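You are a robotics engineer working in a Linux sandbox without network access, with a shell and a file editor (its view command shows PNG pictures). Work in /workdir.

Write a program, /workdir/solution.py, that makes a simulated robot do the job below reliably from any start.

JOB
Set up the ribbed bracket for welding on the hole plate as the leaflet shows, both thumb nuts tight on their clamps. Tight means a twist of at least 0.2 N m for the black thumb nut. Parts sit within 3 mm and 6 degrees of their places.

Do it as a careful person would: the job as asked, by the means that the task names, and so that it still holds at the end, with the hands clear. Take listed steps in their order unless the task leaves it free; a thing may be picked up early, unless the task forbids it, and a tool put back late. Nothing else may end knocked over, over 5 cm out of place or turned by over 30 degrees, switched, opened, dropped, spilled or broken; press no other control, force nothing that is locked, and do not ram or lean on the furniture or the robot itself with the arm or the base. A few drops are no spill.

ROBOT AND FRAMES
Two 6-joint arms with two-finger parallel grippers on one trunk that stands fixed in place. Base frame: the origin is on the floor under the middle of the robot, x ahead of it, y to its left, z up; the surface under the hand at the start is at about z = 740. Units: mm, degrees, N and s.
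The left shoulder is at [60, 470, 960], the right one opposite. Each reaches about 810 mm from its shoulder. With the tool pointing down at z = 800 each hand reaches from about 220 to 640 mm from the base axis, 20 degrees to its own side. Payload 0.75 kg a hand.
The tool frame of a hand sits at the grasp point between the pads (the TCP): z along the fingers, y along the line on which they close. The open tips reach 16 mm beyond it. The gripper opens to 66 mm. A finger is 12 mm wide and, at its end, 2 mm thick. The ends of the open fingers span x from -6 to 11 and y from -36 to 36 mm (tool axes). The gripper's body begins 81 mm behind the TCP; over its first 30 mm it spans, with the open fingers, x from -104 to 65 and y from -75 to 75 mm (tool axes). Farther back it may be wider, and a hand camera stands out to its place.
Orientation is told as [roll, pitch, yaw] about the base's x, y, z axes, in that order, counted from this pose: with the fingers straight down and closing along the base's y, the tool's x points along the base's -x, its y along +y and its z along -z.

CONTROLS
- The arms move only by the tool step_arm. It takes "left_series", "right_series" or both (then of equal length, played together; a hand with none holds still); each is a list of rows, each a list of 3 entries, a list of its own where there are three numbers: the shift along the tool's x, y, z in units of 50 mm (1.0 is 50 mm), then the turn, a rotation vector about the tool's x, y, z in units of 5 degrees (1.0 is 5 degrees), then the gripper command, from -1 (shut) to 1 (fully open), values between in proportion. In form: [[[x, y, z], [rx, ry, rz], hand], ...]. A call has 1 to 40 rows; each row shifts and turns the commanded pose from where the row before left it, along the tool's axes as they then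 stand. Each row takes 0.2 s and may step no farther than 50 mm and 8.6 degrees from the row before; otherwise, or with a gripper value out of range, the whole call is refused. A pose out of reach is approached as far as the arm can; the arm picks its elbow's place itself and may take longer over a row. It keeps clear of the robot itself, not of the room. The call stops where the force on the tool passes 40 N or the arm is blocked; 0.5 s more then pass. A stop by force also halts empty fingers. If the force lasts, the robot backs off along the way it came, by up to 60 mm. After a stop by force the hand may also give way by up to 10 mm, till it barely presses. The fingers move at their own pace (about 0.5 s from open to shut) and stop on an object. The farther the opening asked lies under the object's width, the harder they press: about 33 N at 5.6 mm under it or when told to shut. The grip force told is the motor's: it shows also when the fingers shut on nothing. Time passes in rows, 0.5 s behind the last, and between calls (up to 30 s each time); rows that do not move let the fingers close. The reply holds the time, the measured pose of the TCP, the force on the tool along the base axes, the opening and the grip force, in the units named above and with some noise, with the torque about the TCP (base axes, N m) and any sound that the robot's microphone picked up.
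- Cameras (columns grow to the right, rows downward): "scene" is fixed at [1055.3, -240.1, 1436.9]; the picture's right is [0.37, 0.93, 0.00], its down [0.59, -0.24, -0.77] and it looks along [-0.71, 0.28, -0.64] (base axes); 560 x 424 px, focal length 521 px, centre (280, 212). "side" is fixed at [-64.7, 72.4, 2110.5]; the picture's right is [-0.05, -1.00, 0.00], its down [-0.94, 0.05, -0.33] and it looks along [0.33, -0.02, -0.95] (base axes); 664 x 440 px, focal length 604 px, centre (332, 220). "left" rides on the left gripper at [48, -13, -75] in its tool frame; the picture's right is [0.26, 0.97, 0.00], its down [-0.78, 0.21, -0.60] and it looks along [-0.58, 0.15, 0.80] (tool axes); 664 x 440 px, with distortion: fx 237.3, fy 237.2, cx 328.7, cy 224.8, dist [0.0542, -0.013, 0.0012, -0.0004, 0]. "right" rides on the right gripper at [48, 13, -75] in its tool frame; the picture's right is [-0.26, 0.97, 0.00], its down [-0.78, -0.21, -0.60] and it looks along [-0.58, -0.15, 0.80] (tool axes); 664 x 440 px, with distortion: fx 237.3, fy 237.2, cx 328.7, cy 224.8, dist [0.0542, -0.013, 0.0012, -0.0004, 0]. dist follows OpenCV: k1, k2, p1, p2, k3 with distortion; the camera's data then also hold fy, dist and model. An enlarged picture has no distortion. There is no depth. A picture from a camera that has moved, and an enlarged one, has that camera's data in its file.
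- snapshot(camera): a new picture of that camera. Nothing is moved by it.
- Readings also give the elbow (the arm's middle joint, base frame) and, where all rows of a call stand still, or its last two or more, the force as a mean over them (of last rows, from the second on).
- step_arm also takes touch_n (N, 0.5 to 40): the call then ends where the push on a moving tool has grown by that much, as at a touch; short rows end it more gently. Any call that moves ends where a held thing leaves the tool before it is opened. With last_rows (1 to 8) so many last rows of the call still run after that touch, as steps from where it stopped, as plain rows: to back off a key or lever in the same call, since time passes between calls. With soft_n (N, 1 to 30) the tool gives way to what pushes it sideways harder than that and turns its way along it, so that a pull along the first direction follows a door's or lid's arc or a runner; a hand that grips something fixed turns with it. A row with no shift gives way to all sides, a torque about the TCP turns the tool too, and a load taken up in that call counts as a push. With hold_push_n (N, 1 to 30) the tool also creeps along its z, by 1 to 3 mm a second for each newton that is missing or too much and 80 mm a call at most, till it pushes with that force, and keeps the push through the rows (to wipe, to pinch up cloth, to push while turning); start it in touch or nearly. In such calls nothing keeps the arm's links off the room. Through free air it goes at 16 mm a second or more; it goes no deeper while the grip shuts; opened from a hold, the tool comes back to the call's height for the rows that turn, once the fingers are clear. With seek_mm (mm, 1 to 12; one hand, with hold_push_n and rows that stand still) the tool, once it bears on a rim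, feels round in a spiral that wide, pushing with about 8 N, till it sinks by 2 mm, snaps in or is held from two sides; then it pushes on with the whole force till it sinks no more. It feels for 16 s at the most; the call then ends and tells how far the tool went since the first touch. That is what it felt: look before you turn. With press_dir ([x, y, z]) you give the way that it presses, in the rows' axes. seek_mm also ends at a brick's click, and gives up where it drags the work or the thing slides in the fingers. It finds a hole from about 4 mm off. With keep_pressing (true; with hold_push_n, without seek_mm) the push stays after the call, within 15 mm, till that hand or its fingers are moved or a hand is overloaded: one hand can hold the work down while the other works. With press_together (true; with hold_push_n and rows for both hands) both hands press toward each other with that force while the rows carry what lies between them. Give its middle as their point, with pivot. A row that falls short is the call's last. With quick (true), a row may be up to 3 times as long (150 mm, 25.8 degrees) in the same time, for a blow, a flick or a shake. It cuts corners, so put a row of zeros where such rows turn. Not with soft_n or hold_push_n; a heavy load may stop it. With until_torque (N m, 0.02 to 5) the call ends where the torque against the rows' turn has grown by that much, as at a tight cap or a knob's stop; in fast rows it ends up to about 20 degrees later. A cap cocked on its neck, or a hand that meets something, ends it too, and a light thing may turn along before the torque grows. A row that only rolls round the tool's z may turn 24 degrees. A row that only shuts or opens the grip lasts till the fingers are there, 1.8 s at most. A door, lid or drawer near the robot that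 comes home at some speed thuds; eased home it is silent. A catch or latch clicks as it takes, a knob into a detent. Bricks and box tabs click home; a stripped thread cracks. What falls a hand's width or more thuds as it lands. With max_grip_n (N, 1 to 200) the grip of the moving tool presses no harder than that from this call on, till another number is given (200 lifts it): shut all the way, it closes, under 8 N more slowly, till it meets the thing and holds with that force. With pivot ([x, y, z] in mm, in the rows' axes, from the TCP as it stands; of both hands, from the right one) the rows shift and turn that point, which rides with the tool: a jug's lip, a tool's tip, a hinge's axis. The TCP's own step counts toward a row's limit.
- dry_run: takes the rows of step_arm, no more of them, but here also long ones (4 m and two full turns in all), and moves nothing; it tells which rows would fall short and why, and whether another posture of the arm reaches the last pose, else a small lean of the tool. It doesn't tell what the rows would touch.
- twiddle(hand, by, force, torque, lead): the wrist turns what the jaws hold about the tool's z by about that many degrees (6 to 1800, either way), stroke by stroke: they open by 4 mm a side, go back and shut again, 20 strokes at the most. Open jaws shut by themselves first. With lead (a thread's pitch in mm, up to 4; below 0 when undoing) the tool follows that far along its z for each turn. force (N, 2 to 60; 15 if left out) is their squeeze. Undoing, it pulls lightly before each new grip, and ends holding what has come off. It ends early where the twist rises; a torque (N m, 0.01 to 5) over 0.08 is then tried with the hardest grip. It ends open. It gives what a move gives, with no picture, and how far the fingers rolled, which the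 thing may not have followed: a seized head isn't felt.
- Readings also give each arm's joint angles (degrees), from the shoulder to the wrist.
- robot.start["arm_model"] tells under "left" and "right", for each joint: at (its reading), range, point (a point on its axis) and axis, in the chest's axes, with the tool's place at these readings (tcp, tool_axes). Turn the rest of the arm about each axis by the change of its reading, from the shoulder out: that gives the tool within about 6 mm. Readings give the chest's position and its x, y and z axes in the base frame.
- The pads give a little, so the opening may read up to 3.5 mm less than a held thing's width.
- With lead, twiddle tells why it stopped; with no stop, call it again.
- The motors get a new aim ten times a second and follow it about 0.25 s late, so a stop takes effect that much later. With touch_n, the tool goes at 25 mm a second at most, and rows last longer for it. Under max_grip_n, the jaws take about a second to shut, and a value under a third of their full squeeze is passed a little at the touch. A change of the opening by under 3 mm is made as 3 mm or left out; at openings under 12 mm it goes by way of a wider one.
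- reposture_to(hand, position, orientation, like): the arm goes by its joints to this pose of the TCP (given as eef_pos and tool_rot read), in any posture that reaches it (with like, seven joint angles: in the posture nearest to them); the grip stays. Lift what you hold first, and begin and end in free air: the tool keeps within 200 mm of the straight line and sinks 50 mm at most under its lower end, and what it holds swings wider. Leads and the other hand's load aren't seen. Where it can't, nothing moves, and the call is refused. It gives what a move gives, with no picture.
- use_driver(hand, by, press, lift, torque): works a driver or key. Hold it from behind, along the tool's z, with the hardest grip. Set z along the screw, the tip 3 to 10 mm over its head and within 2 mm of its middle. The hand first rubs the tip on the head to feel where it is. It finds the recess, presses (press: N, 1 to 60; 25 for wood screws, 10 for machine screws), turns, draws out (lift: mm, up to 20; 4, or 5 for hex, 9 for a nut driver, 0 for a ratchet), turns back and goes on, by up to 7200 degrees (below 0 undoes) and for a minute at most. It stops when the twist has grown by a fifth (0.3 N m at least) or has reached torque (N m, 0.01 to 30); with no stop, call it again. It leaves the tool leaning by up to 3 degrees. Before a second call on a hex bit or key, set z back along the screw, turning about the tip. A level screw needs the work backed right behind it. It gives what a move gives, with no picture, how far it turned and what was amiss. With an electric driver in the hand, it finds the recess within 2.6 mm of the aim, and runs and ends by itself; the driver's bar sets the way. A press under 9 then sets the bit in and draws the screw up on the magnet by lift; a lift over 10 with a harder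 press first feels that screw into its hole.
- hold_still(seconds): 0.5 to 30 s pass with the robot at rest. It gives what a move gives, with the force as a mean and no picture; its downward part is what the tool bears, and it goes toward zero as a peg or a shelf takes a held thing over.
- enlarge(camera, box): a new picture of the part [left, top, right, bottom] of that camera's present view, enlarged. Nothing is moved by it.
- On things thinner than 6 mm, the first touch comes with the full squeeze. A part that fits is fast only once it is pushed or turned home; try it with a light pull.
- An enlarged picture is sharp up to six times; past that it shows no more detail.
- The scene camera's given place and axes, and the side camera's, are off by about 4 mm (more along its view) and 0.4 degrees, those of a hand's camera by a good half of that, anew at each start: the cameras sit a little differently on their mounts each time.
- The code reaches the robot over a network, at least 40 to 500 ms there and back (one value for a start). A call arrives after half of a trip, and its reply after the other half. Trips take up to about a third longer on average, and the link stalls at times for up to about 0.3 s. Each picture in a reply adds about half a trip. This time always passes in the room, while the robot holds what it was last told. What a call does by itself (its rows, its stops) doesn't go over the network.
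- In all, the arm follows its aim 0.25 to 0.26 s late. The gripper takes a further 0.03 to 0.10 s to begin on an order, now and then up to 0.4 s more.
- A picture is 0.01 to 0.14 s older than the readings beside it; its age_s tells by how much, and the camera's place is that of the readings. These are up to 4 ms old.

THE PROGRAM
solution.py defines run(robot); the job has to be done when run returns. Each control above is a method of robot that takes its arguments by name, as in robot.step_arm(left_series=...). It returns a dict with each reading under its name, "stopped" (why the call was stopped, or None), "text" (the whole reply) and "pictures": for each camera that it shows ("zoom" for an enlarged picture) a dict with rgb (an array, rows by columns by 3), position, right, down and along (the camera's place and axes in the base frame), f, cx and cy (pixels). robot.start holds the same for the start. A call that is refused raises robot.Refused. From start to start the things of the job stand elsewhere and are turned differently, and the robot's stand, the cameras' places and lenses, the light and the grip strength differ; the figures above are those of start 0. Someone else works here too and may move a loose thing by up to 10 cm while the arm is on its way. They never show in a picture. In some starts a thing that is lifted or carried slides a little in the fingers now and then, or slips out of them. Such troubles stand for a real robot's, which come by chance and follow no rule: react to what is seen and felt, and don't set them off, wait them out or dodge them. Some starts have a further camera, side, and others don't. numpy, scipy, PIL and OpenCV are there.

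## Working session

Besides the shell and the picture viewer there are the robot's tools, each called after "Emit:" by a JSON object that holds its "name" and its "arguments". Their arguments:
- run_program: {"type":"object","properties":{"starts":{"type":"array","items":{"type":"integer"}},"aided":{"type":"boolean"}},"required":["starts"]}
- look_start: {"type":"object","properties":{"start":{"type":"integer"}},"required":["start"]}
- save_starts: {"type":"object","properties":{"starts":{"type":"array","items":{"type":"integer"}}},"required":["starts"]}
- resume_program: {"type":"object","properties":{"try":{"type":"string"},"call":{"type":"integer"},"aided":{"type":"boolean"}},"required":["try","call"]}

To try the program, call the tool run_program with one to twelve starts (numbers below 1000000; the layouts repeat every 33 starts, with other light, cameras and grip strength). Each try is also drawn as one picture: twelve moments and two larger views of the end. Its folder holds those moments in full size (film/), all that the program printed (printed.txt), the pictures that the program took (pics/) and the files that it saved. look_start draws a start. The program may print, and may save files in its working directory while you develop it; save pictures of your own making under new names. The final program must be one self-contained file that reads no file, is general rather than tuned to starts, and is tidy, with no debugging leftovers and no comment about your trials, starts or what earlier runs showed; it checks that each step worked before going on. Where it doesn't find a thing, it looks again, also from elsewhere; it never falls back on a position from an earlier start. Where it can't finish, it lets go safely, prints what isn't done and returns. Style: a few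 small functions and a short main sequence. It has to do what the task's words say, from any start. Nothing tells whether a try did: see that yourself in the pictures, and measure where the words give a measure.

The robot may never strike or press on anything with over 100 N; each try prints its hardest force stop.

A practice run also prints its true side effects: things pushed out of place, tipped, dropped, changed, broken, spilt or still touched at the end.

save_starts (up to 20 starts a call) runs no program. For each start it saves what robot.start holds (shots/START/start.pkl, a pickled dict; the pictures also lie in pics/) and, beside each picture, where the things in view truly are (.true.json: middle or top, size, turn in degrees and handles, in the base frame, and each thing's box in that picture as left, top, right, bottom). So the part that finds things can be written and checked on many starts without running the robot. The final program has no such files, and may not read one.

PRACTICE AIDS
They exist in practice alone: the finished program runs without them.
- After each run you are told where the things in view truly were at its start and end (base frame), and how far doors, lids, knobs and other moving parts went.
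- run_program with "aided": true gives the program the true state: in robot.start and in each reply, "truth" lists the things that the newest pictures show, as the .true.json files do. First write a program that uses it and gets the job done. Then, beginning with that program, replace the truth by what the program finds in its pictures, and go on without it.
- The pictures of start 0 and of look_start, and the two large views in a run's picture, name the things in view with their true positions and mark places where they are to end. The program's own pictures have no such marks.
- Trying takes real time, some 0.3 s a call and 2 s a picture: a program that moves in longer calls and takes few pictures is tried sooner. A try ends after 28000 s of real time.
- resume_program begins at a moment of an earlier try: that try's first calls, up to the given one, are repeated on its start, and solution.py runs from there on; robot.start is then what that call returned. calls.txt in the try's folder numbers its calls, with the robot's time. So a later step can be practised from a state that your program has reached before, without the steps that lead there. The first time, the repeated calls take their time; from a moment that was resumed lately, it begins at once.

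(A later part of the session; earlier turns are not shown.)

```bash
cd /workdir; ls; wc -l src/*.py; cat src/a_geometry.py; cat src/b_things.py
```

```text
__pycache__
build.py
dev.py
exp
kin.py
mont.py
ov.py
pics
rp.py
runs
shots
solution.py
src
start0
tmp
  211 src/a_geometry.py
  190 src/b_things.py
  214 src/c_vision.py
  246 src/d_arm.py
  202 src/e_cell.py
   90 src/f_find.py
   88 src/z_debug.py
 1241 total
"""Sets up the ribbed bracket on the hole plate, as the leaflet shows.

Things are found by laying edge models of them on camera pictures. All poses are 4 x 4 matrices in the station's
frame: origin in the middle of the hole plate's top, x away from the robot, y along the plate, z up; mm and degrees.
"""
import itertools

import cv2
import numpy as np
from numpy.linalg import inv, norm
from scipy.spatial import ConvexHull, cKDTree
from scipy.spatial.transform import Rotation

# ---------------------------------------------------------------- poses

UP = np.array([0.0, 0.0, 1.0])
SAME = np.eye(4)


def rot(vector):
    return Rotation.from_rotvec(np.radians(vector)).as_matrix()


def rotvec(matrix):
    return np.degrees(Rotation.from_matrix(matrix).as_rotvec())


def frame(axes=np.eye(3), origin=(0, 0, 0)):
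    pose = np.eye(4)
    pose[:3, :3], pose[:3, 3] = axes, origin
    return pose


def shift(*offset):
    return frame(origin=offset)


def turn(axis, degrees):
    """A turn about axis 0, 1 or 2; an array of angles gives an array of turns."""
    radians, i, j = np.radians(degrees), (axis + 1) % 3, (axis + 2) % 3
    pose = np.tile(SAME, (*np.shape(radians), 1, 1))
    pose[..., i, i] = pose[..., j, j] = np.cos(radians)
    pose[..., j, i], pose[..., i, j] = np.sin(radians), -np.sin(radians)
    return pose


def apply(pose, points):
    """The points moved by a pose, or by each of an array of poses."""
    origin = pose[..., None, :3, 3] if pose.ndim > 2 else pose[:3, 3]
    return np.asarray(points, float) @ np.swapaxes(pose[..., :3, :3], -1, -2) + origin


def unit(vectors):
    return vectors / np.maximum(norm(vectors, axis=-1, keepdims=True), 1e-9)


def motion(step, about=np.zeros(3)):
    """The motion of a step (shift, rotation vector) that turns about the given point."""
    return frame(rot(step[3:]), about + step[:3]) @ shift(*-about)


def gap(start, end):
    """The step (shift, rotation vector) that leads from one pose to another."""
    return np.r_[end[:3, 3] - start[:3, 3], rotvec(end[:3, :3] @ start[:3, :3].T)]


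def angle(a, b):
    return np.degrees(np.arccos(np.clip((a * b).sum(-1), -1, 1)))


def ramp(value, start, full):
    """0 up to start, 1 at full, and growing on from there."""
    return np.maximum((value - start) / (full - start), 0)


def doubt(shifts, turns, axes=SAME):
    """A spread: one column for each way in which a pose may be off by one sigma, along and about the given axes."""
    return np.kron(np.eye(2), axes[:3, :3]) * np.r_[np.broadcast_to(shifts, 3), np.broadcast_to(turns, 3)]


# ---------------------------------------------------------------- shapes

def outline(length, width, radius=0.0, x=0.0, y=0.0):
    """A rectangle with rounded corners, anticlockwise."""
    steps = np.linspace(0, 90, 7) if radius else [45]
    return np.array([(x + sx * (length / 2 - radius) + radius * np.cos(np.radians(90 * k + a)),
                      y + sy * (width / 2 - radius) + radius * np.sin(np.radians(90 * k + a)))
                     for k, (sx, sy) in enumerate([(1, 1), (-1, 1), (-1, -1), (1, -1)]) for a in steps])


def circle(diameter, x=0.0, y=0.0):
    a = np.linspace(0, 2 * np.pi, 40, endpoint=False)
    return np.c_[x + diameter / 2 * np.cos(a), y + diameter / 2 * np.sin(a)]


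def side_normals(loop):
    along = unit(np.roll(loop, -1, 0) - loop)
    return np.c_[along[:, 1], -along[:, 0], np.zeros(len(loop))]


def inset(loop, by):
    after = side_normals(loop)[:, :2]
    before = np.roll(after, 1, 0)
    return loop - by * (after + before) / (1 + (after * before).sum(1, keepdims=True))


class Slab:
    """Loops (points, lower chamfer, upper chamfer) extruded from z0 to z1; all but the first are holes."""
    CELL, RIM = 0.2, 8.0

    def __init__(self, loops, z0, z1, place=SAME):
        self.loops = [(p if i == 0 else p[::-1], lo, hi) for i, (p, lo, hi) in enumerate(loops)]
        self.z0, self.z1, self.place = z0, z1, place
        self.low, self.high = np.r_[loops[0][0].min(0), z0], np.r_[loops[0][0].max(0), z1]
        self.fields = [self.field([inset(p, (lo, 0, hi)[k]) for p, lo, hi in self.loops]) for k in range(3)]

    def field(self, loops):
        size = np.ceil((self.high - self.low + 2 * self.RIM)[:2] / self.CELL).astype(int) + 1
        solid = np.zeros(size[::-1], np.uint8)
        corners = [np.round((p - self.low[:2] + self.RIM) / self.CELL * 16).astype(np.int32) for p in loops]
        cv2.fillPoly(solid, corners, 1, shift=4)
        return (cv2.distanceTransform(1 - solid, cv2.DIST_L2, 5) - cv2.distanceTransform(solid, cv2.DIST_L2, 5)) * self.CELL

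    def distance(self, points):
        """Signed distance of points given in the slab's own frame."""
        flat = points[..., :2] - self.low[:2] + self.RIM
        near = np.clip(flat, 0, (np.array(self.fields[0].shape[::-1]) - 1) * self.CELL)
        col, row = np.moveaxis(np.round(near / self.CELL).astype(int), -1, 0)
        lower, middle, upper = (f[row, col] for f in self.fields)
        under, over = self.z0 - points[..., 2], points[..., 2] - self.z1
        return np.maximum.reduce([middle + norm(flat - near, axis=-1), under, over,
                                  (lower + under) * 0.707, (upper + over) * 0.707])

    def hides(self, points, eye):
        """Which of the points it hides from the eye (both in its own frame)."""
        rays = eye - points + 1e-9
        a, b = (self.low - points) / rays, (self.high - points) / rays
        enter, leave = np.minimum(a, b).max(1).clip(0), np.maximum(a, b).min(1).clip(None, 1)
        hidden = enter < leave
        share = enter[hidden, None] + (leave - enter)[hidden, None] * np.linspace(0.12, 0.995, 14) ** 2
        hidden[hidden] = (self.distance(points[hidden, None] + share[..., None] * rays[hidden, None]) < -0.05).any(1)
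        return hidden

    def solid(self):
        """Points that fill it, 2 mm apart at most."""
        axes = [np.linspace(lo + 0.2, hi - 0.2, int((hi - lo) / 2) + 2) for lo, hi in zip(self.low, self.high)]
        points = np.stack(np.meshgrid(*axes), -1).reshape(-1, 3)
        return apply(self.place, points[self.distance(points) < 0.4])

    def edges(self, spacing):
        """Samples of its edges, as rows of: point, tangent, the two faces' normals, 1 for a crease."""
        rows = []
        for loop, lo, hi in self.loops:
            walls = side_normals(loop)
            for z, chamfer, cap in ((self.z0, lo, -UP), (self.z1, hi, UP)):
                caps, bevels = np.tile(cap, (len(loop), 1)), unit(walls + cap)
                rims = [(0, 0, walls, caps)] if not chamfer else [(chamfer, 0, bevels, caps), (0, chamfer, walls, bevels)]
                for inward, back, first, second in rims:
                    rows.append(rim_samples(inset(loop, inward), z - cap[2] * back, first, second, spacing))
            height = self.z1 - hi - self.z0 - lo
            count = max(1, round(height / spacing))
            for z in self.z0 + lo + height * (np.arange(count) + 0.5) / count:
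                before = np.roll(walls, 1, 0)
                rows.append(np.c_[loop, np.full(len(loop), z), np.tile(UP, (len(loop), 1)), walls, before,
                                  (walls * before).sum(1) < 0.85])
        rows = np.vstack(rows)
        axes = [rows[:, k:k + 3] @ self.place[:3, :3].T for k in (3, 6, 9)]
        return np.c_[apply(self.place, rows[:, :3]), *axes, rows[:, 12]]


def rim_samples(loop, z, first, second, spacing):
    sides = np.roll(loop, -1, 0) - loop
    lengths = norm(sides, axis=1)
    ends = np.cumsum(lengths)
    count = max(12, round(ends[-1] / spacing))
    at = (np.arange(count) + 0.37) * ends[-1] / count
    k = np.searchsorted(ends, at)
    points = loop[k] + unit(sides[k]) * (at - ends[k] + lengths[k])[:, None]
    return np.c_[points, np.full(count, z), unit(sides[k]), np.zeros(count), first[k], second[k], np.ones(count)]


class Shape:
    """A rigid body made of slabs."""

    def __init__(self, *slabs, spacing=1.2):
        self.slabs = slabs
        self.edges = np.vstack([slab.edges(spacing) for slab in slabs])
        self.solid = np.vstack([slab.solid() for slab in slabs])
        self.corners = self.edges[ConvexHull(self.edges[:, :3]).vertices, :3]
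        self.middle = self.solid.mean(0)
        self.radius = norm(self.corners - self.middle, axis=1).max()

    def distance(self, points):
        return np.min([slab.distance(apply(inv(slab.place), points)) for slab in self.slabs], axis=0)

    def hides(self, pose, points, eye):
        backs = [inv(pose @ slab.place) for slab in self.slabs]
        return np.any([slab.hides(apply(b, points), apply(b, eye)) for slab, b in zip(self.slabs, backs)], axis=0)


def hull_points(corners, spacing):
    """Points that cover the surface of the corners' convex hull."""
    points = [corners]
    for a, b, c in corners[ConvexHull(corners).simplices]:
        count = int(norm([a - b, b - c, c - a], axis=1).max() / spacing) + 1
        shares = np.array([(i, j) for i in range(count + 1) for j in range(count + 1 - i)]) / count
        points.append(a + shares @ [b - a, c - a])
    points = np.vstack(points)
    return points[np.unique(np.round(points / spacing), axis=0, return_index=True)[1]]


# ---------------------------------------------------------------- the gripper (tool axes)

TIP = np.array([3.0, 0.0, 16.0])
OPEN = 66.0
FINGER = [(16, -2, 8, 0, 3), (-15, -13.5, 14.5, 3, 16.5), (-34, -21, 19, 4.8, 22), (-43, -26, 28, 5.7, 24),
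          (-53, -30, 29, 6.5, 25), (-72, -25, 22, 7, 26)]  # sections: z, x from, x to, y from, y to
BODY = [([(-26, -72), (24, -72), (32, -94), (32, -101), (-36, -101), (-36, -94)], 76),
        ([(-40, -100), (-104, -92), (-116, -118), (-74, -139), (-40, -133)], 25),
        ([(20, -86), (46, -75), (57, -69), (66, -84), (52, -93), (20, -93)], 22),
        ([(-36, -101), (20, -101), (38, -135), (38, -200), (-30, -200)], 32)]  # outlines in x and z, half widths
FINGER_BLOCKS = [(np.array([(x, side * y, z) for z, *span in pair for x in span[:2] for y in span[2:]], float), side)
                 for pair in zip(FINGER, FINGER[1:]) for side in (-1, 1)]
BLOCKS = FINGER_BLOCKS + [(np.array([(x, y, z) for x, z in loop for y in (-half, half)], float), 0) for loop, half in BODY]
SKIN = np.vstack([np.c_[points, np.full(len(points), side)] for corners, side in BLOCKS
                  for points in [hull_points(corners, np.interp(corners[:, 2].max(), [-100, -30, 16], [18, 10, 4]))]])
SKIN_ROOM = np.minimum((TIP[2] - SKIN[:, 2]) * 0.06, 6)


def gripper_skin(opening):
    """Points on the gripper at an opening, or at each of an array of openings."""
    return SKIN[:, :3] + np.multiply.outer(opening, np.outer(SKIN[:, 3], [0, 0.5, 0]))


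class Fingertips:
    """The edges of the open fingertips that the hand's own camera sees; it can be fitted like a Shape."""

    def __init__(self):
        lines = [((7.8, 0, 16), (-1.6, 0, 16), 12), ((-1.6, 0, 16), (-21.9, 5.6, -40), 50), ((7.8, 3.1, 16), (14.2, 16.4, -15), 30)]
        rows = []
        for side, (start, end, count) in itertools.product((-1, 1), lines):
            start, end = ((np.array(p) + [0, OPEN / 2, 0]) * [1, side, 1] for p in (start, end))
            rows += [np.r_[start + share * (end - start), unit(end - start), UP, -UP, 1] for share in np.linspace(0.08, 0.92, count)]
        self.edges = np.array(rows)

    def hides(self, pose, points, eye):
        return np.zeros(len(points), bool)


# ---------------------------------------------------------------- the station and the parts

TABLE = -25.0
ACROSS = turn(2, 90)
ON_EDGE = turn(0, 90)
DOWN = turn(1, 180)
STUD_HEIGHT = 28.6

HOLE_PLATE = Shape(Slab([(outline(140, 290, 5), 0, 0)] + [(circle(16.3, x, y), 0, 1.05) for x in (-50, 0, 50)
                                                          for y in range(-125, 126, 50) if x or abs(y) < 100], TABLE, 0),
                   *(Slab([(circle(8, 0, y), 0, 1.1)], 0, STUD_HEIGHT) for y in (-125, 125)), spacing=2)
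RACK_SLOTS = {"web": [shift(-20, 290, -15.5) @ ACROSS], "rib": [shift(58, 290 + y, -20) for y in (-66, -22, 22, 66)]}
FURNITURE = [(25, 290, 150, 200, 5), (-20, 290, 14, 112, 24), *((58, 290 + y, 58, 14, 22) for y in (-66, -22, 22, 66)),
             (-140, 220, 44, 220, 10), (-150, 35.5, 93, 19, 10), (-15, -265, 300, 16, 10), (-15, -355, 300, 16, 10)]  # x, y, sizes
TABLE_AREA = np.array([(-250, -560), (290, 560)])


def plate_shape(length, thickness, hole, hole_at, slotted):
    holes = [(circle(hole, x), 0.75, 0.75) for x in (-hole_at, hole_at)]
    slots = [(outline(20.4, 4.4, 0, x), 0.75, 0.75) for x in (-32, 32) if slotted]
    return Shape(Slab([(outline(length, 56, 5), 0, 0), *holes, *slots], 0, thickness), spacing=1.6)


def sheet_shape(half):
    """An upright sheet, 4 mm thick, from the right half of its outline."""
    half = np.array(half, float)
    return Shape(Slab([(np.vstack([half, half[::-1] * [-1, 1]]), 0, 0)], -2, 2, ON_EDGE))


def web_shape():
    tab = [(22, 0), (22, -3.5), (23, -4.5), (41, -4.5), (42, -3.5), (42, 0)]
    slot = [(3.7, 50), (2.3, 48.6), (2.3, 24.7), (-2.3, 24.7), (-2.3, 48.6), (-3.7, 50)]
    return sheet_shape([*tab, (62, 0), (62, 50), *((48 + x, z) for x, z in slot), *((x, 50 - z) for x, z in tab[::-1]),
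                        *((16 + x, z) for x, z in slot)])


class Grasp:
    """A way to hold a part: the tool's pose in the part's frame, the width held and what speaks against it."""

    def __init__(self, point, closing, pitch, depth, width, cost):
        self.pose = shift(*point) @ closing @ turn(1, pitch) @ DOWN @ shift(*(depth * UP - TIP))
        self.point, self.width, self.cost = np.array(point, float), width, cost
        self.opening = min(width + 13, OPEN)


def pinches(point, width, depth=3.0, closing=SAME, cost=0.0, pitches=range(-180, 180, 10)):
    """Grasps that close along the y of the closing axes, leaning about that line by each of the pitches."""
    return [Grasp(point, closing, pitch, depth, width, cost) for pitch in pitches]


def edge_pinches(point, width, thickness, closing=SAME, cost=0.0):
    """Grasps across a plate from the z side of the closing axes, the fingertips level with its far face or past it."""
    return [Grasp(point, closing, pitch, (thickness / 2 + past - 5 * abs(np.sin(lean))) / np.cos(lean), width, cost + shallow)
            for pitch in range(-55, 56, 5) for lean in [np.radians(pitch)] for past, shallow in ((-0.6, 3), (3, 0.5), (5.5, 0))]


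class Kind:
    """What is known of a kind of part.

    turns: its symmetries; rests: the attitudes in which it can lie, the usual one first; entry: the height over its
    place at which it meets its mate; play: the sideways error allowed there; drop: how far it may slide down by itself.
    """

    def __init__(self, name, shape, mass, tint, turns, rests, grasps, entry, play, drop=0.0, tows=()):
        self.name, self.shape, self.mass, self.tint, self.turns = name, shape, mass, tint, np.array(turns)
        self.entry, self.play, self.drop, self.tows = entry, play, drop, list(tows)
        self.rests = [shift(*-apply(rest, shape.middle)[:2], -apply(rest, shape.corners)[:, 2].min()) @ rest for rest in rests]
        self.grasps = [grasp for grasp in grasps if self.admits(grasp)]

    def admits(self, grasp):
        skin = apply(grasp.pose, gripper_skin(grasp.width + 3))
        return (self.shape.distance(skin) > 0.3 + SKIN_ROOM * (SKIN[:, 3] == 0)).all()


def plate_kind(name, length, thickness, hole, hole_at, mass, tint, entry, play, drop):
    grasps = [grasp for x in (0, -7, 7, -14, 14, -24, 24)
              for grasp in edge_pinches((x, 0, thickness / 2), 56, thickness, cost=(x / 12) ** 2)]
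    rim = length / 2 - hole_at - hole / 2
    tows = [grasp for closing in (ACROSS, inv(ACROSS))
            for grasp in edge_pinches((length / 2 - rim / 2, 0, thickness / 2 + 1), rim, thickness - 2, closing)[::3]]
    for grasp in tows:
        grasp.opening = rim + 7
    return Kind(name, plate_shape(length, thickness, hole, hole_at, tint == "steel"), mass, tint, HALF_TURNS, [SAME], grasps,
                entry, play, drop, tows)


def sheet_grasps(places, spans):
    """Grasps by the faces at the given places, and by the edges (closing axes, width) for a sheet that lies flat."""
    faces = [grasp for x, z in places for grasp in pinches((x, 0, z), 4, 5, cost=abs(x) / 30, pitches=range(-90, 91, 5))]
    return faces + [grasp for closing, width in spans for side in (0, 180)
                    for grasp in edge_pinches((0, 0, 25), width, 4, ON_EDGE @ turn(0, side) @ closing, cost=3)[::3]]


HALF_TURNS = turn(2, [0, 180])
SPINS = turn(2, np.arange(0, 360, 15))
LYING, UPTURNED = turn(1, 90), turn(1, 180)
FLAT = [turn(0, 90)]
FOUR_WAYS = turn(2, [0, 90, 180, 270])

PIN = Kind("locating pin", Shape(Slab([(circle(16), 1.5, 1.5)], 0, 52)), 0.08, "brass",
           [*SPINS, *(shift(0, 0, 52) @ UPTURNED @ SPINS)], [SAME, LYING], pinches((0, 0, 40), 16, 4), 25, 1.2, drop=4)
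COPPER = plate_kind("copper plate", 200, 4, 16.5, 75, 0.39, "orange", 27, 1.0, 5)
FOOT = plate_kind("foot plate", 200, 5, 16.5, 75, 0.41, "steel", 23, 1.0, 2)
TOP = plate_kind("top plate", 150, 6, 12.5, 59, 0.37, "steel", 4.5, 0.45, 0)
CLAMP = Kind("strap clamp", Shape(Slab([(outline(55, 24, 3, 8.5), 0, 0), (circle(8.5), 0.6, 0.6)], 9, 21),
                                  Slab([(outline(8.5, 22, 0, -14.5), 0, 0)], 0, 9)), 0.1, "orange",
             [SAME], [turn(1, 11), turn(0, 90), turn(0, -90), UPTURNED, turn(1, -90)],
             [grasp for k, closing in enumerate(FOUR_WAYS) for grasp in
              (pinches((8.5, 0, 15), 55, 2, closing, cost=3) if k % 2 else pinches((6, 0, 15.5), 24, 3, closing))]
             + [grasp for side in (90, -90) for grasp in pinches((10, 0, 15), 12, 3, turn(0, side), cost=3)],
             STUD_HEIGHT - 9, 0.7)
NUT = Kind("thumb nut", Shape(Slab([(circle(26.8), 0, 0), (circle(8.4), 0, 0.5)], 5, 16),
                              Slab([(circle(18), 0, 0), (circle(8.4), 0.5, 0)], 0, 5)), 0.04, "black",
           SPINS, [SAME, UPTURNED, LYING], pinches((0, 0, 11), 26.8, 3, pitches=range(-180, 180, 5)), STUD_HEIGHT - 21, 0.6)
WEB = Kind("web", web_shape(), 0.19, "steel", HALF_TURNS, FLAT,
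           sheet_grasps([(0, 35), (-30, 37), (30, 37)], [(SAME, 50)]), 4.5, 0.45)
RIB = Kind("rib", sheet_shape([(2.3, 25.3), (2.3, 1.4), (3.7, 0), (27, 0), (27, 50)]), 0.08, "steel", HALF_TURNS,
           FLAT, sheet_grasps([(0, 39), (-13, 39), (13, 39)], [(SAME, 50), (ACROSS, 54), (inv(ACROSS), 54)]), 50, 0.6)
BOSS = Kind("weld boss", Shape(Slab([(circle(22), 0, 0.8), (circle(8), 0, 0.6)], 0, 14),
                               Slab([(circle(12), 1.2, 0), (circle(8), 0.3, 0)], -6, 0)), 0.04, "steel",
            SPINS, [SAME, LYING, UPTURNED], pinches((0, 0, 8), 22, 3, pitches=range(-180, 180, 5)), 6, 0.7)

LEAFLET = [(PIN, [shift(0, y, TABLE) for y in (-75, 75)]),
           (COPPER, [ACROSS]),
           (FOOT, [shift(0, 0, 4) @ ACROSS]),
           (CLAMP, [shift(0, -125, 0) @ ACROSS, shift(0, 125, 0) @ inv(ACROSS)]),
           (NUT, [shift(0, y, 21) for y in (-125, 125)]),
           (WEB, [shift(0, 0, 9) @ ACROSS]),
           (RIB, [shift(0, y, 9) for y in (-48, -16, 16, 48)]),
           (TOP, [shift(0, 0, 59) @ ACROSS]),
           (BOSS, [shift(0, y, 65) for y in (-59, 59)])]


class Part:
    """One part: where it was last seen (None if it is lost) and the place that it has been fitted in, if any."""

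    def __init__(self, kind):
        self.kind, self.pose, self.place = kind, None, None

    @property
    def body(self):
        return self.kind.shape, self.pose

    @property
    def middle(self):
        return apply(self.pose, self.kind.shape.middle)


class Mishap(Exception):
    """A step did not go as planned."""
```

```bash
cd /workdir; cat src/c_vision.py; cat src/d_arm.py
```

```text
# ---------------------------------------------------------------- pictures and model fitting

BINS = 8
RANDOM = np.random.default_rng(1)


class View:
    """An undistorted picture, where it was taken from, and which of it the robot's blocks (sets of corners) hide."""

    def __init__(self, picture, pose, blocks=()):
        self.rgb, self.pose = picture["rgb"], pose
        self.f, self.centre = picture["f"], np.array([picture["cx"], picture["cy"]]) - 0.5
        self.image = cv2.GaussianBlur(np.log(self.rgb.astype(np.float32) + 30), (0, 0), 0.9)
        self.clear = np.zeros(self.rgb.shape[:2], np.uint8)
        self.clear[3:-3, 3:-3] = 1
        for corners in blocks:
            if apply(inv(pose), corners)[:, 2].min() < 5:
                continue
            hull = cv2.convexHull(self.pixels(corners).astype(np.int32))
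            cv2.fillConvexPoly(self.clear, hull, 0)
            cv2.polylines(self.clear, [hull], True, 0, 2 + int(self.f / 80))
        self.maps = {}

    def pixels(self, points):
        local = apply(inv(self.pose), points)
        return local[..., :2] / np.maximum(local[..., 2:], 1.0) * self.f + self.centre

    def index(self, pixels):
        rows, cols = self.clear.shape
        return (pixels[..., 1] + 0.5).clip(0, rows - 1).astype(int), (pixels[..., 0] + 0.5).clip(0, cols - 1).astype(int)

    def sees(self, points):
        return self.clear[self.index(self.pixels(points))] > 0

    def colours(self, points):
        return np.exp(self.image[self.index(self.pixels(points))]) - 29

    def scale(self, point):
        """Pixels to the mm."""
        return self.f / norm(point - self.pose[:3, 3])

    def edge_map(self, slack):
        """For each direction, how clear an edge lies within slack pixels: 0 to 1."""
        if 0 not in self.maps:
            dx, dy = cv2.Sobel(self.image, -1, 1, 0) / 8, cv2.Sobel(self.image, -1, 0, 1) / 8
            xx, xy, yy = (cv2.GaussianBlur((a * b).mean(2), (0, 0), 0.8) for a, b in ((dx, dx), (dx, dy), (dy, dy)))
            power = np.sqrt(np.hypot(xx - yy, 2 * xy))
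            sharp = np.maximum(power - cv2.GaussianBlur(power, (0, 0), 2.5) - 0.4 * np.median(power), 0)
            twice = np.arctan2(2 * xy, xx - yy)
            self.maps[0] = [sharp / (sharp + 0.006) * np.maximum(np.cos(twice - 2 * np.pi * k / BINS), 0) ** 2 * self.clear
                            for k in range(BINS)]
        if slack not in self.maps:
            disc = cv2.getStructuringElement(cv2.MORPH_ELLIPSE, (2 * slack - 1,) * 2)
            self.maps[slack] = np.stack([cv2.GaussianBlur(cv2.dilate(m.astype(np.float32), disc), (0, 0), 0.6 * slack)
                                         for m in self.maps[0]])
        return self.maps[slack]

    def nearest_edges(self, pixels, normals, reach):
        """Offset along the normal to the nearest edge, and that edge's strength from 0 to 1."""
        steps = np.arange(-reach - 4, reach + 4.1, 0.5)
        lines = pixels[:, None] + steps[:, None] * normals[:, None]
        across = normals[:, None, ::-1] * [1, -1]
        profile = sum(cv2.remap(self.image, (lines + k * across).astype(np.float32), None, cv2.INTER_LINEAR,
                                borderMode=cv2.BORDER_REPLICATE) for k in (-1.5, 0, 1.5)) / 3
        slope = np.sqrt(((profile[:, 2:] - profile[:, :-2]) ** 2).mean(2))
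        left, mid, right = slope[:, 6:-8], slope[:, 7:-7], slope[:, 8:-6]
        sharp = np.maximum(mid - np.minimum(slope[:, 1:-13], slope[:, 13:-1]) - 0.002, 0)
        strength = sharp / (sharp + 0.008) * ((mid >= left) & (mid > right))
        offsets = steps[8:-8] + 0.25 * (left - right) / np.minimum(left - 2 * mid + right, -1e-9)
        best = np.argmax(strength * np.exp(-(steps[8:-8] / reach) ** 2), axis=1)
        rows = np.arange(len(pixels))
        return offsets[rows, best].clip(-reach, reach), strength[rows, best]


def visible_edges(view, bodies, others=(), most=1200):
    """Points, pixels and picture normals of those edges of the bodies (shape, pose) that the view should show."""
    eye, found = view.pose[:3, 3], []
    for shape, pose in bodies:
        edges, local_eye = shape.edges, apply(inv(pose), eye)
        sight = local_eye - edges[:, :3]
        first, second = (sight * edges[:, 6:9]).sum(1) > 0, (sight * edges[:, 9:12]).sum(1) > 0
        edges = edges[np.where(edges[:, 12] > 0, first | second, first ^ second)]
        lifted = edges[:, :3] + 0.3 * unit(edges[:, 6:9] + edges[:, 9:12])
        found.append(np.c_[apply(pose, edges[:, :3]), edges[:, 3:6] @ pose[:3, :3].T, apply(pose, lifted)])
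    found = np.vstack(found)
    pixels = view.pixels(found[:, :3])
    along = view.pixels(found[:, :3] + found[:, 3:6]) - pixels
    length = norm(along, axis=1)
    keep = np.flatnonzero((view.clear[view.index(pixels)] > 0) & (RANDOM.random(len(found)) < length / min(1.5, np.median(length))))
    keep = thinned(keep, 2 * most)
    for shape, pose in [*bodies, *others]:
        keep = keep[~shape.hides(pose, found[keep, 6:], eye)]
    keep = thinned(keep, most)
    return found[keep, :3], pixels[keep], unit(along[keep])[:, ::-1] * [1, -1]


def thinned(items, most):
    return items[np.linspace(0, len(items) - 1, min(most, len(items))).astype(int)]


def direction_bins(normals):
    return np.round(np.arctan2(normals[..., 1], normals[..., 0]) / np.pi * BINS).astype(int) % BINS


def pixel_rates(view, points, about, spread):
    """How the points' pixels move with each column of spread, a step (shift, rotation vector) of one sigma."""
    moves = spread[:3].T + np.cross(np.radians(spread[3:].T), (points - about)[:, None])
    return (view.pixels(points[:, None] + 0.01 * moves) - view.pixels(points)[:, None]) / 0.01


def search_steps(view, pixels, normals, rates):
    """The few steps, in sigmas, that lay the most edge samples on edges: a coarse-to-fine random search."""
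    size, bins = rates.shape[1], direction_bins(normals)
    flat = rates.transpose(1, 0, 2).reshape(size, -1).astype(np.float32)
    metric = flat @ flat.T / len(pixels)
    width = np.sqrt(np.trace(metric))
    steps = np.vstack([np.zeros(size), RANDOM.normal(size=(int(np.clip(6 * width ** 2, 200, 2500)), size)) * 1.2])
    for slack in [s for s in (13, 8, 5, 3, 2, 1) if s <= max(2.0, width / 2.5)]:
        for _ in range(2):
            spots = pixels.astype(np.float32) + (steps.astype(np.float32) @ flat).reshape(len(steps), -1, 2)
            scores = view.edge_map(slack)[(bins, *view.index(spots))].mean(1) - 0.004 * (steps ** 2).sum(1)
            best = distinct(steps[np.argsort(-scores)[:250]], metric, slack, 8)
            jitter = np.linalg.cholesky(inv(metric * size / slack ** 2 + 2 * np.eye(size)))
            steps = np.vstack([best, *(b + RANDOM.normal(size=(70, size)) @ jitter.T for b in best)])
    return best[:3]


def distinct(steps, metric, apart, count):
    kept = []
    while len(steps) and len(kept) < count:
        kept.append(steps[0])
        away = steps - steps[0]
        steps = steps[((away @ metric) * away).sum(1) > apart ** 2]
    return np.array(kept)


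class Fit:
    """A step in sigmas of a spread, the weight (inverse covariance) that backs it, and the share of edges confirmed."""

    def __init__(self, about, spread, step=np.zeros(6), weight=np.eye(6), score=0.0, count=0):
        self.about, self.spread, self.step, self.weight, self.score, self.count = about, spread, step, weight, score, count
        self.motion = motion(spread @ step, about)


def settle_fit(view, bodies, others, about, spread, step):
    """Least squares on the nearest edges, from the given step in sigmas."""
    for reach in (3.0, 2.0):
        moved = motion(spread @ step, about)
        points, _, normals = visible_edges(view, [(shape, moved @ pose) for shape, pose in bodies], others)
        if len(points) < 12:
            return Fit(about, spread)
        points = apply(inv(moved), points)
        for _ in range(3):
            now = apply(motion(spread @ step, about), points)
            offsets, strength = view.nearest_edges(view.pixels(now), normals, reach)
            rates = (pixel_rates(view, now, about + spread[:3] @ step, spread) * normals[:, None]).sum(2)
            trust = strength / (1 + (offsets / (0.35 * reach)) ** 2) ** 2 * min(1, 300 / len(points))
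            weight = (rates.T * trust) @ rates + np.eye(6)
            step = step + np.linalg.solve(weight, (rates.T * trust) @ offsets - step)
    return Fit(about, spread, step, weight, np.mean(strength * np.exp(-offsets ** 2)) - 0.002 * step @ step, len(points))


def fit(view, bodies, about, spread, others=()):
    """Move the bodies as one, within the doubt given as spread about a point, till their edges lie on the picture's."""
    points, pixels, normals = visible_edges(view, bodies, others, most=200)
    if len(points) < 12:
        return Fit(about, spread)
    steps = search_steps(view, pixels, normals, pixel_rates(view, points, about, spread))
    return max((settle_fit(view, bodies, others, about, spread, step) for step in steps), key=lambda f: f.score)


def fused(fits):
    """What fits of the same thing in different views tell together."""
    weight = sum(f.weight - np.eye(6) for f in fits) + np.eye(6)
    step = np.linalg.solve(weight, sum(f.weight @ f.step for f in fits))
    return Fit(fits[0].about, fits[0].spread, step, weight, np.mean([f.score for f in fits]), sum(f.count for f in fits))


def sweep(view, shape, attitudes, spots, cell):
    """Lay the shape in each attitude on each of the spots, a cell apart; the best (score, pose) of each neighbourhood."""
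    tiles = spots[:, :2] // (30 + shape.radius) @ [1000, 1]
    found = []
    for tile in np.unique(tiles):
        near = spots[tiles == tile]
        centre = near.mean(0)
        edge_map = view.edge_map(min((2, 3, 5, 8, 13), key=lambda s: abs(s - 0.7 * cell * view.scale(centre))))
        options = []
        for attitude in attitudes:
            points, _, normals = visible_edges(view, [(shape, shift(*centre) @ attitude)], most=80)
            if len(points) >= 12:
                bins, index = direction_bins(normals), view.index(view.pixels(points + (near - centre)[:, None]))
                scores = (edge_map[(bins, *index)] - 0.4 * edge_map[(bins - BINS // 2, *index)]).mean(1)
                options.append((scores.max(), shift(*near[scores.argmax()]) @ attitude))
        found += sorted(options, key=lambda option: -option[0])[:2]
    return sorted(found, key=lambda option: -option[0])


def grid(low, high, cell, z=0.0):
    x, y = np.meshgrid(*(np.arange(a, b, cell) for a, b in zip(low, high)))
    return np.c_[x.ravel(), y.ravel(), np.full(x.size, z)]


def camera_pose(picture):
    return frame(Rotation.from_matrix(np.c_[picture["right"], picture["down"], picture["along"]]).as_matrix(), picture["position"])


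def picture_of(robot, camera, pose, points):
    """An enlarged picture that takes in the points, from the camera that stands at the pose."""
    lens, local = robot.start["pictures"][camera], apply(inv(pose), points)
    size = np.array(lens["rgb"].shape[1::-1])
    pixels = (local[:, :2] / np.maximum(local[:, 2:], 1.0) * lens["f"] * 1.02 + [lens["cx"], lens["cy"]]).clip(0, size)
    half = size / 2 * np.clip(((np.ptp(pixels, axis=0) + 16) / size).max(), 1 / 6, 1)
    centre = np.clip((pixels.min(0) + pixels.max(0)) / 2, half, size - half)
    return robot.enlarge(camera=camera, box=[round(v) for v in (*(centre - half), *(centre + half))])["pictures"]["zoom"]


# ---------------------------------------------------------------- the arms

UPPER_ARM, FOREARM = 305.8, 300.0
AXES, LINKS = (2, 1, 1, 0, 1, 0), (0, 0, UPPER_ARM, FOREARM, 0, 0)
HAND = frame([[0, 0, 1], [0, 1, 0], [-1, 0, 0]], (199.8, 0, 0))
JOINT_LOW, JOINT_HIGH = np.array([-110, -150, 19, -135, 11, -166]), np.array([110, -13, 152, 135, 119, 166])
JOINT_EASE = np.array([10, 8, 24, 50, 22, 30])
PARKED = np.array([0.0, -100, 105, 0, 85, 0])
MASSES = [(1, 200, 0.8), (2, 170, 0.7), (5, 80, 0.8)]  # link, mm along it, kg
BALLS = np.array([(1, x, 0, 0, 55) for x in range(60, 310, 60)] + [(2, x, 0, 0, 42) for x in range(50, 301, 50)]
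                 + [(6, 0, 0, -2, 37), (6, 0, 0, -150, 48), (6, -75, 0, -112, 46)]
                 + [(6, 0, y, z, 42) for y in (-36, 36) for z in (-48, -90)])  # link, place on it, radius
SAG = np.array([0, 0.15, 0.135, 0, 0, 0])  # degrees per N m of the arm's own weight
GIVE = np.array([1.3, 0.28, 0.25, 0.73, 1.55, 5.5])  # degrees per N m of load
FRICTION = np.array([0.12, 0.66, 0.32, 0.17, 0.2, 0.05])  # degrees by which a joint trails
FLEX = np.array([0, 0.1, 0.1, 0, 0, 0])  # degrees per N m that the readings do not show
MODEL_DOUBT = np.r_[8, 8, 8, 0.15, 0.15, 0.6, [2.0] * 6, 0, 0.05, 0.08, 0.15, 0.15, 0, 2, 2, 2, 0.4, 0.4, 0.4]
LOCAL_DOUBT = np.r_[[0.4] * 3, [0.12] * 3]


def chain(q):
    """The frames of the six joints and of the tool, from the shoulder."""
    frames = [SAME]
    for axis, link, degrees in zip(AXES, LINKS, np.moveaxis(q, -1, 0)):
        frames.append(frames[-1] @ shift(link, 0, 0) @ turn(axis, degrees))
    return np.stack([*frames[1:], frames[-1] @ HAND], -3)


def joints_for(tool):
    """The inverse of chain; out of reach the elbow comes out straight."""
    wrist = tool @ inv(HAND)
    x, y, z = np.moveaxis(wrist[..., :3, 3], -1, 0)
    reach = np.sqrt(x * x + y * y + z * z).clip(10, UPPER_ARM + FOREARM - 0.01)
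    lift = np.arctan2(z, np.hypot(x, y)) + np.arccos((UPPER_ARM ** 2 + reach ** 2 - FOREARM ** 2) / (2 * UPPER_ARM * reach))
    bend = np.arccos((reach ** 2 - UPPER_ARM ** 2 - FOREARM ** 2) / (2 * UPPER_ARM * FOREARM))
    waist = np.arctan2(y, x)
    m = turn(1, np.degrees(lift - bend)) @ turn(2, -np.degrees(waist)) @ wrist
    return np.degrees(np.stack([waist, -lift, bend, np.arctan2(m[..., 1, 0], -m[..., 2, 0]),
                                np.arccos(m[..., 0, 0].clip(-1, 1)), np.arctan2(m[..., 0, 1], m[..., 0, 2])], -1))


def torques(q, load):
    """Gravity's torques on the joints in N m: of the arm's own weight, and of a load in kg at the tool."""
    frames = chain(q)
    levers = np.stack([np.cross(UP, frames[..., k, :3, axis]) for k, axis in enumerate(AXES)], -2) * -0.00981

    def weight_at(link, along):
        point = frames[..., link, :3, 3] + along * frames[..., link, :3, 0]
        return ((point[..., None, :] - frames[..., :6, :3, 3]) * levers).sum(-1) * (np.arange(6) <= link)
    return sum(kg * weight_at(link, along) for link, along, kg in MASSES), load * weight_at(6, 0)


def strain(q):
    """How awkward a posture is: 0 at ease, endless beyond the joints' useful range."""
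    room = np.minimum(q - JOINT_LOW, JOINT_HIGH - q)
    return np.where((room < 0).any(-1), np.inf, 3 * (ramp(-room, -JOINT_EASE, 0) ** 2).sum(-1))


def paced(path, pace):
    """A path of the joints cut into rows of at most pace mm, with a gentle start and stop."""
    tools = chain(path)[:, 6]
    steps = inv(tools[:-1]) @ tools[1:]
    rows = np.maximum(norm(steps[:, :3, 3], axis=1) / pace, norm(rotvec(steps[:, :3, :3]), axis=1) / 6.5)
    lengths = np.r_[0, np.cumsum(rows + 1e-9)]
    count = min(int(lengths[-1]) + 3, int(3 * lengths[-1]) + 1)
    speeds = np.minimum(np.minimum(np.arange(count), np.arange(count)[::-1]) + 1, 3)
    return np.stack([np.interp(np.cumsum(speeds) / speeds.sum() * lengths[-1], lengths, joint) for joint in path.T], 1)


def between(start, end, shares):
    step = gap(start, end)
    return np.array([frame(rot(share * step[3:]) @ start[:3, :3], start[:3, 3] + share * step[:3]) for share in shares])


class Arm:
    """One arm: a model of where its tool truly is, and a controller that allows for its sag and friction."""

    def __init__(self, robot, name):
        self.robot, self.name, self.side = robot, name, 1 if name == "left" else -1
        self.shoulder = shift(60, 470 * self.side, 960)
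        self.base = shift(-500, 0, -765)
        self.command = self.part = self.hold = self.other = None
        self.errors, self.covariance = np.zeros(30), np.diag(np.r_[MODEL_DOUBT, LOCAL_DOUBT] ** 2)
        self.trim, self.friction = np.zeros(6), FRICTION.copy()
        self.opening, self.load = OPEN, 0.0
        self.read(robot.start)
        self.checked_at, self.in_step = self.q, False
        self.mount = self.told_mount = inv(self.reading) @ camera_pose(robot.start["pictures"][name])

    def call(self, control, **arguments):
        """Use one of the robot's controls and take both arms' readings from the reply."""
        reply = getattr(self.robot, control)(**arguments)
        self.read(reply)
        self.other.read(reply)
        if reply["stopped"] or "out of reach" in reply["text"]:
            self.command, self.in_step = self.reading, False
            raise Mishap(f"the {self.name} arm stopped short: {reply['stopped'] or 'out of reach'}")
        return reply

    def read(self, reply):
        axes = Rotation.from_euler("xyz", reply[self.name + "_tool_rot"], degrees=True).as_matrix()
        self.reading = frame(axes, reply[self.name + "_eef_pos"]) @ DOWN
        self.q = joints_for(inv(self.shoulder) @ self.reading)
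        self.width, self.force = reply[self.name + "_gripper_width"], np.array(reply[self.name + "_contact_force"])
        self.twist = reply[self.name + "_torque"][2]

    def bends(self, q, errors):
        return errors[6:12] + (FLEX + errors[12:18]) * sum(torques(q, self.load))

    def frames(self, q, errors=None):
        """Where the joints and the tool truly are at these readings."""
        errors = self.errors if errors is None else errors
        frames = motion(errors[:6]) @ self.base @ self.shoulder @ chain(q + self.bends(q, errors))
        frames[..., 6, :, :] = frames[..., 6, :, :] @ motion(errors[18:24] + errors[24:])
        return frames

    @property
    def pose(self):
        return self.frames(self.q)[6]

    def solve(self, tool):
        """The readings at which the tool truly has this pose."""
        errors = self.errors
        true = joints_for(inv(motion(errors[:6]) @ self.base @ self.shoulder) @ tool @ inv(motion(errors[18:24] + errors[24:])))
        q = true - self.bends(true - errors[6:12], errors)
        return np.where(true[..., 2:3] < 5, true, q)

    def balls(self, q):
        """Centres and radii of balls that cover the arm and what it holds."""
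        held = apply(self.hold, thinned(self.part.kind.shape.corners, 16)) if self.part else []
        balls = np.vstack([BALLS, *((6, *point, 12) for point in held)])
        frames = self.frames(q)[..., balls[:, 0].astype(int), :3, :]
        return (frames @ np.c_[balls[:, 1:4], np.ones(len(balls))][..., None])[..., 0], balls[:, 4]

    def blocks(self):
        """Sets of corners that cover the gripper and the forearm."""
        pose, cube = self.pose, 36 * np.array(list(itertools.product((-1, 1), repeat=3)))
        return ([apply(pose, corners + [0, side * self.width / 2, 0]) for corners, side in BLOCKS]
                + [centre + cube for centre in self.balls(self.q)[0][:11]])

    def picture(self, points):
        return picture_of(self.robot, self.name, self.pose @ self.mount, points)

    def find_fingertips(self):
        """Learn how the camera truly sits on the hand, from its own open fingertips."""
        tips = Fingertips()
        view = View(self.picture(apply(self.pose, tips.edges[:, :3] * 1.2)), self.told_mount)
        found = fit(view, [(tips, SAME)], self.told_mount[:3, 3], doubt(2.5, 0.25))
        note("fingertips", self.name, found, view, [(tips, SAME)])  #D
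        self.mount = inv(found.motion) @ self.told_mount
        return found.score > 0.6

    def sighting(self, errors, camera):
        """The step by which the world would seem moved, seen from the camera's pose, if the model had these errors."""
        return gap(SAME, camera @ inv(self.frames(self.q, errors)[6] @ self.mount))

    def sighting_rates(self, errors, camera):
        here = self.sighting(errors, camera)
        return np.array([self.sighting(errors + nudge, camera) - here for nudge in np.eye(30) * 0.01]).T / 0.01

    def register(self, view, bodies, others=(), least=0.4):
        """Fit the known bodies in the view; if they are there, correct the view's pose and the arm's model."""
        fade = np.r_[np.ones(24), [np.exp(-norm(self.q - self.checked_at) / 25)] * 6]
        start, covariance = self.errors * fade, self.covariance * np.outer(fade, fade)
        covariance[24:, 24:] += np.diag(LOCAL_DOUBT ** 2 * (1.1 - fade[24:] ** 2))
        rates = self.sighting_rates(start, view.pose)
        spread = 1.5 * np.linalg.cholesky(rates @ covariance @ rates.T)
        found = fit(view, bodies, np.zeros(3), spread, others)
        note("register", self.name, found, view, bodies, others)  #D
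        if found.score < least or found.count < 60:
            return False
        errors, noise = start, spread @ inv(found.weight) @ spread.T
        for _ in range(3):
            rates = self.sighting_rates(errors, view.pose)
            gain = covariance @ rates.T @ inv(rates @ covariance @ rates.T + noise)
            errors = start + gain @ (spread @ found.step - self.sighting(errors, view.pose) + rates @ (errors - start))
        self.errors, self.covariance, self.checked_at = errors, covariance - gain @ rates @ covariance, self.q
        view.pose = inv(found.motion) @ view.pose
        return True

    def reposture(self, q):
        """Go to a posture through free air; after that the commanded pose is known."""
        self.command, self.in_step = self.shoulder @ chain(self.neutral(q))[6], True
        angles = Rotation.from_matrix((self.command @ DOWN)[:3, :3]).as_euler("xyz", degrees=True)
        like = np.insert(q * [-self.side, 1, 1, -self.side, 1, -self.side] + [0, 78.8, 11.2, 0, 0, 0], 2, 0)
        self.call("reposture_to", hand=self.name, position=self.command[:3, 3].tolist(), orientation=angles.tolist(), like=like.tolist())

    def neutral(self, q, press=0.0):
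        """The order that balances the arm at q, pressing down with so many newtons."""
        own, load = torques(q, self.load - press / 9.81)
        return q - SAG * own - GIVE * load + self.trim

    def order(self, aims, **options):
        """Send the arm through these joint orders, a row each."""
        rows, grip = [], float(2 * self.opening / OPEN - 1)
        for aim in self.shoulder @ chain(np.array(aims))[:, 6]:
            step = gap(SAME, inv(self.command) @ aim)
            for pose in between(self.command, aim, np.linspace(0, 1, int(max(norm(step[:3]) / 49, norm(step[3:]) / 8.5)) + 2)[1:]):
                step, self.command = gap(SAME, inv(self.command) @ pose), pose
                rows.append([(step[:3] / 50).tolist(), (step[3:] / 5).tolist(), grip])
        for first in range(0, len(rows), 40):
            self.call("step_arm", **{self.name + "_series": rows[first:first + 40]}, **options)

    def follow(self, path, free=True):
        """Lead the joints along a path, then ease off to the balance; in free air, learn from where they land."""
        ways = np.tanh(np.diff(path, axis=0, prepend=[self.q]) / 0.02)
        ways[-1] = np.tanh((path[-1] - (path[-4] if len(path) > 3 else self.q)) / 0.02)
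        aims = self.neutral(path) + self.friction * ways
        before = self.q  #D
        self.order([*aims, aims[-1], aims[-1], self.neutral(path[-1])])
        miss = (path[-1] - self.q).clip(-0.5, 0.5)
        trace(self, before, path, ways[-1], aims[-1], free)  #D
        if free:
            self.trim += 0.4 * miss * abs(ways[-1])
            self.friction = (self.friction + 0.15 * miss * ways[-1]).clip(0.5 * FRICTION, 1.8 * FRICTION)

    def line(self, start, end):
        return self.solve(between(start, end, np.linspace(0, 1, 12)))

    def move(self, tool, pace=30.0, free=True):
        """Move the tool in a straight line."""
        path = self.line(self.pose, tool)
        if abs(path - path.clip(JOINT_LOW, JOINT_HIGH)).max() > 6:
            raise Mishap(f"the {self.name} arm cannot reach there")
        self.follow(paced(path, pace), free)

    def settle(self, tool, within, point=np.zeros(3), tries=8, free=True):
        """Nudge the tool till its point is that near its place, sideways; small turns are let be. Tells the miss."""
        for attempt in range(tries + 1):
            pose = self.pose
            miss, twist = apply(tool, point) - apply(pose, point), gap(pose, tool)[3:]
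            off = max(norm(miss[:2]), abs(miss[2]) / 2, norm(twist) / 1.5)
            if off < within or attempt == tries:
                note("settle", self.name, attempt, miss, twist)  #D
                return off
            self.move(motion(np.r_[miss, twist * min(1, ramp(norm(twist), 0.2, 0.7))], apply(pose, point)) @ pose, 8, free)

    def grip(self, opening, **options):
        self.opening = opening
        for _ in range(2):
            before = self.width
            self.call("step_arm", **{self.name + "_series": [[[0, 0, 0], [0, 0, 0], float(2 * opening / OPEN - 1)]]}, **options)
            if abs(self.width - before) > 1 or abs(self.width - opening) < 4:
                break
```

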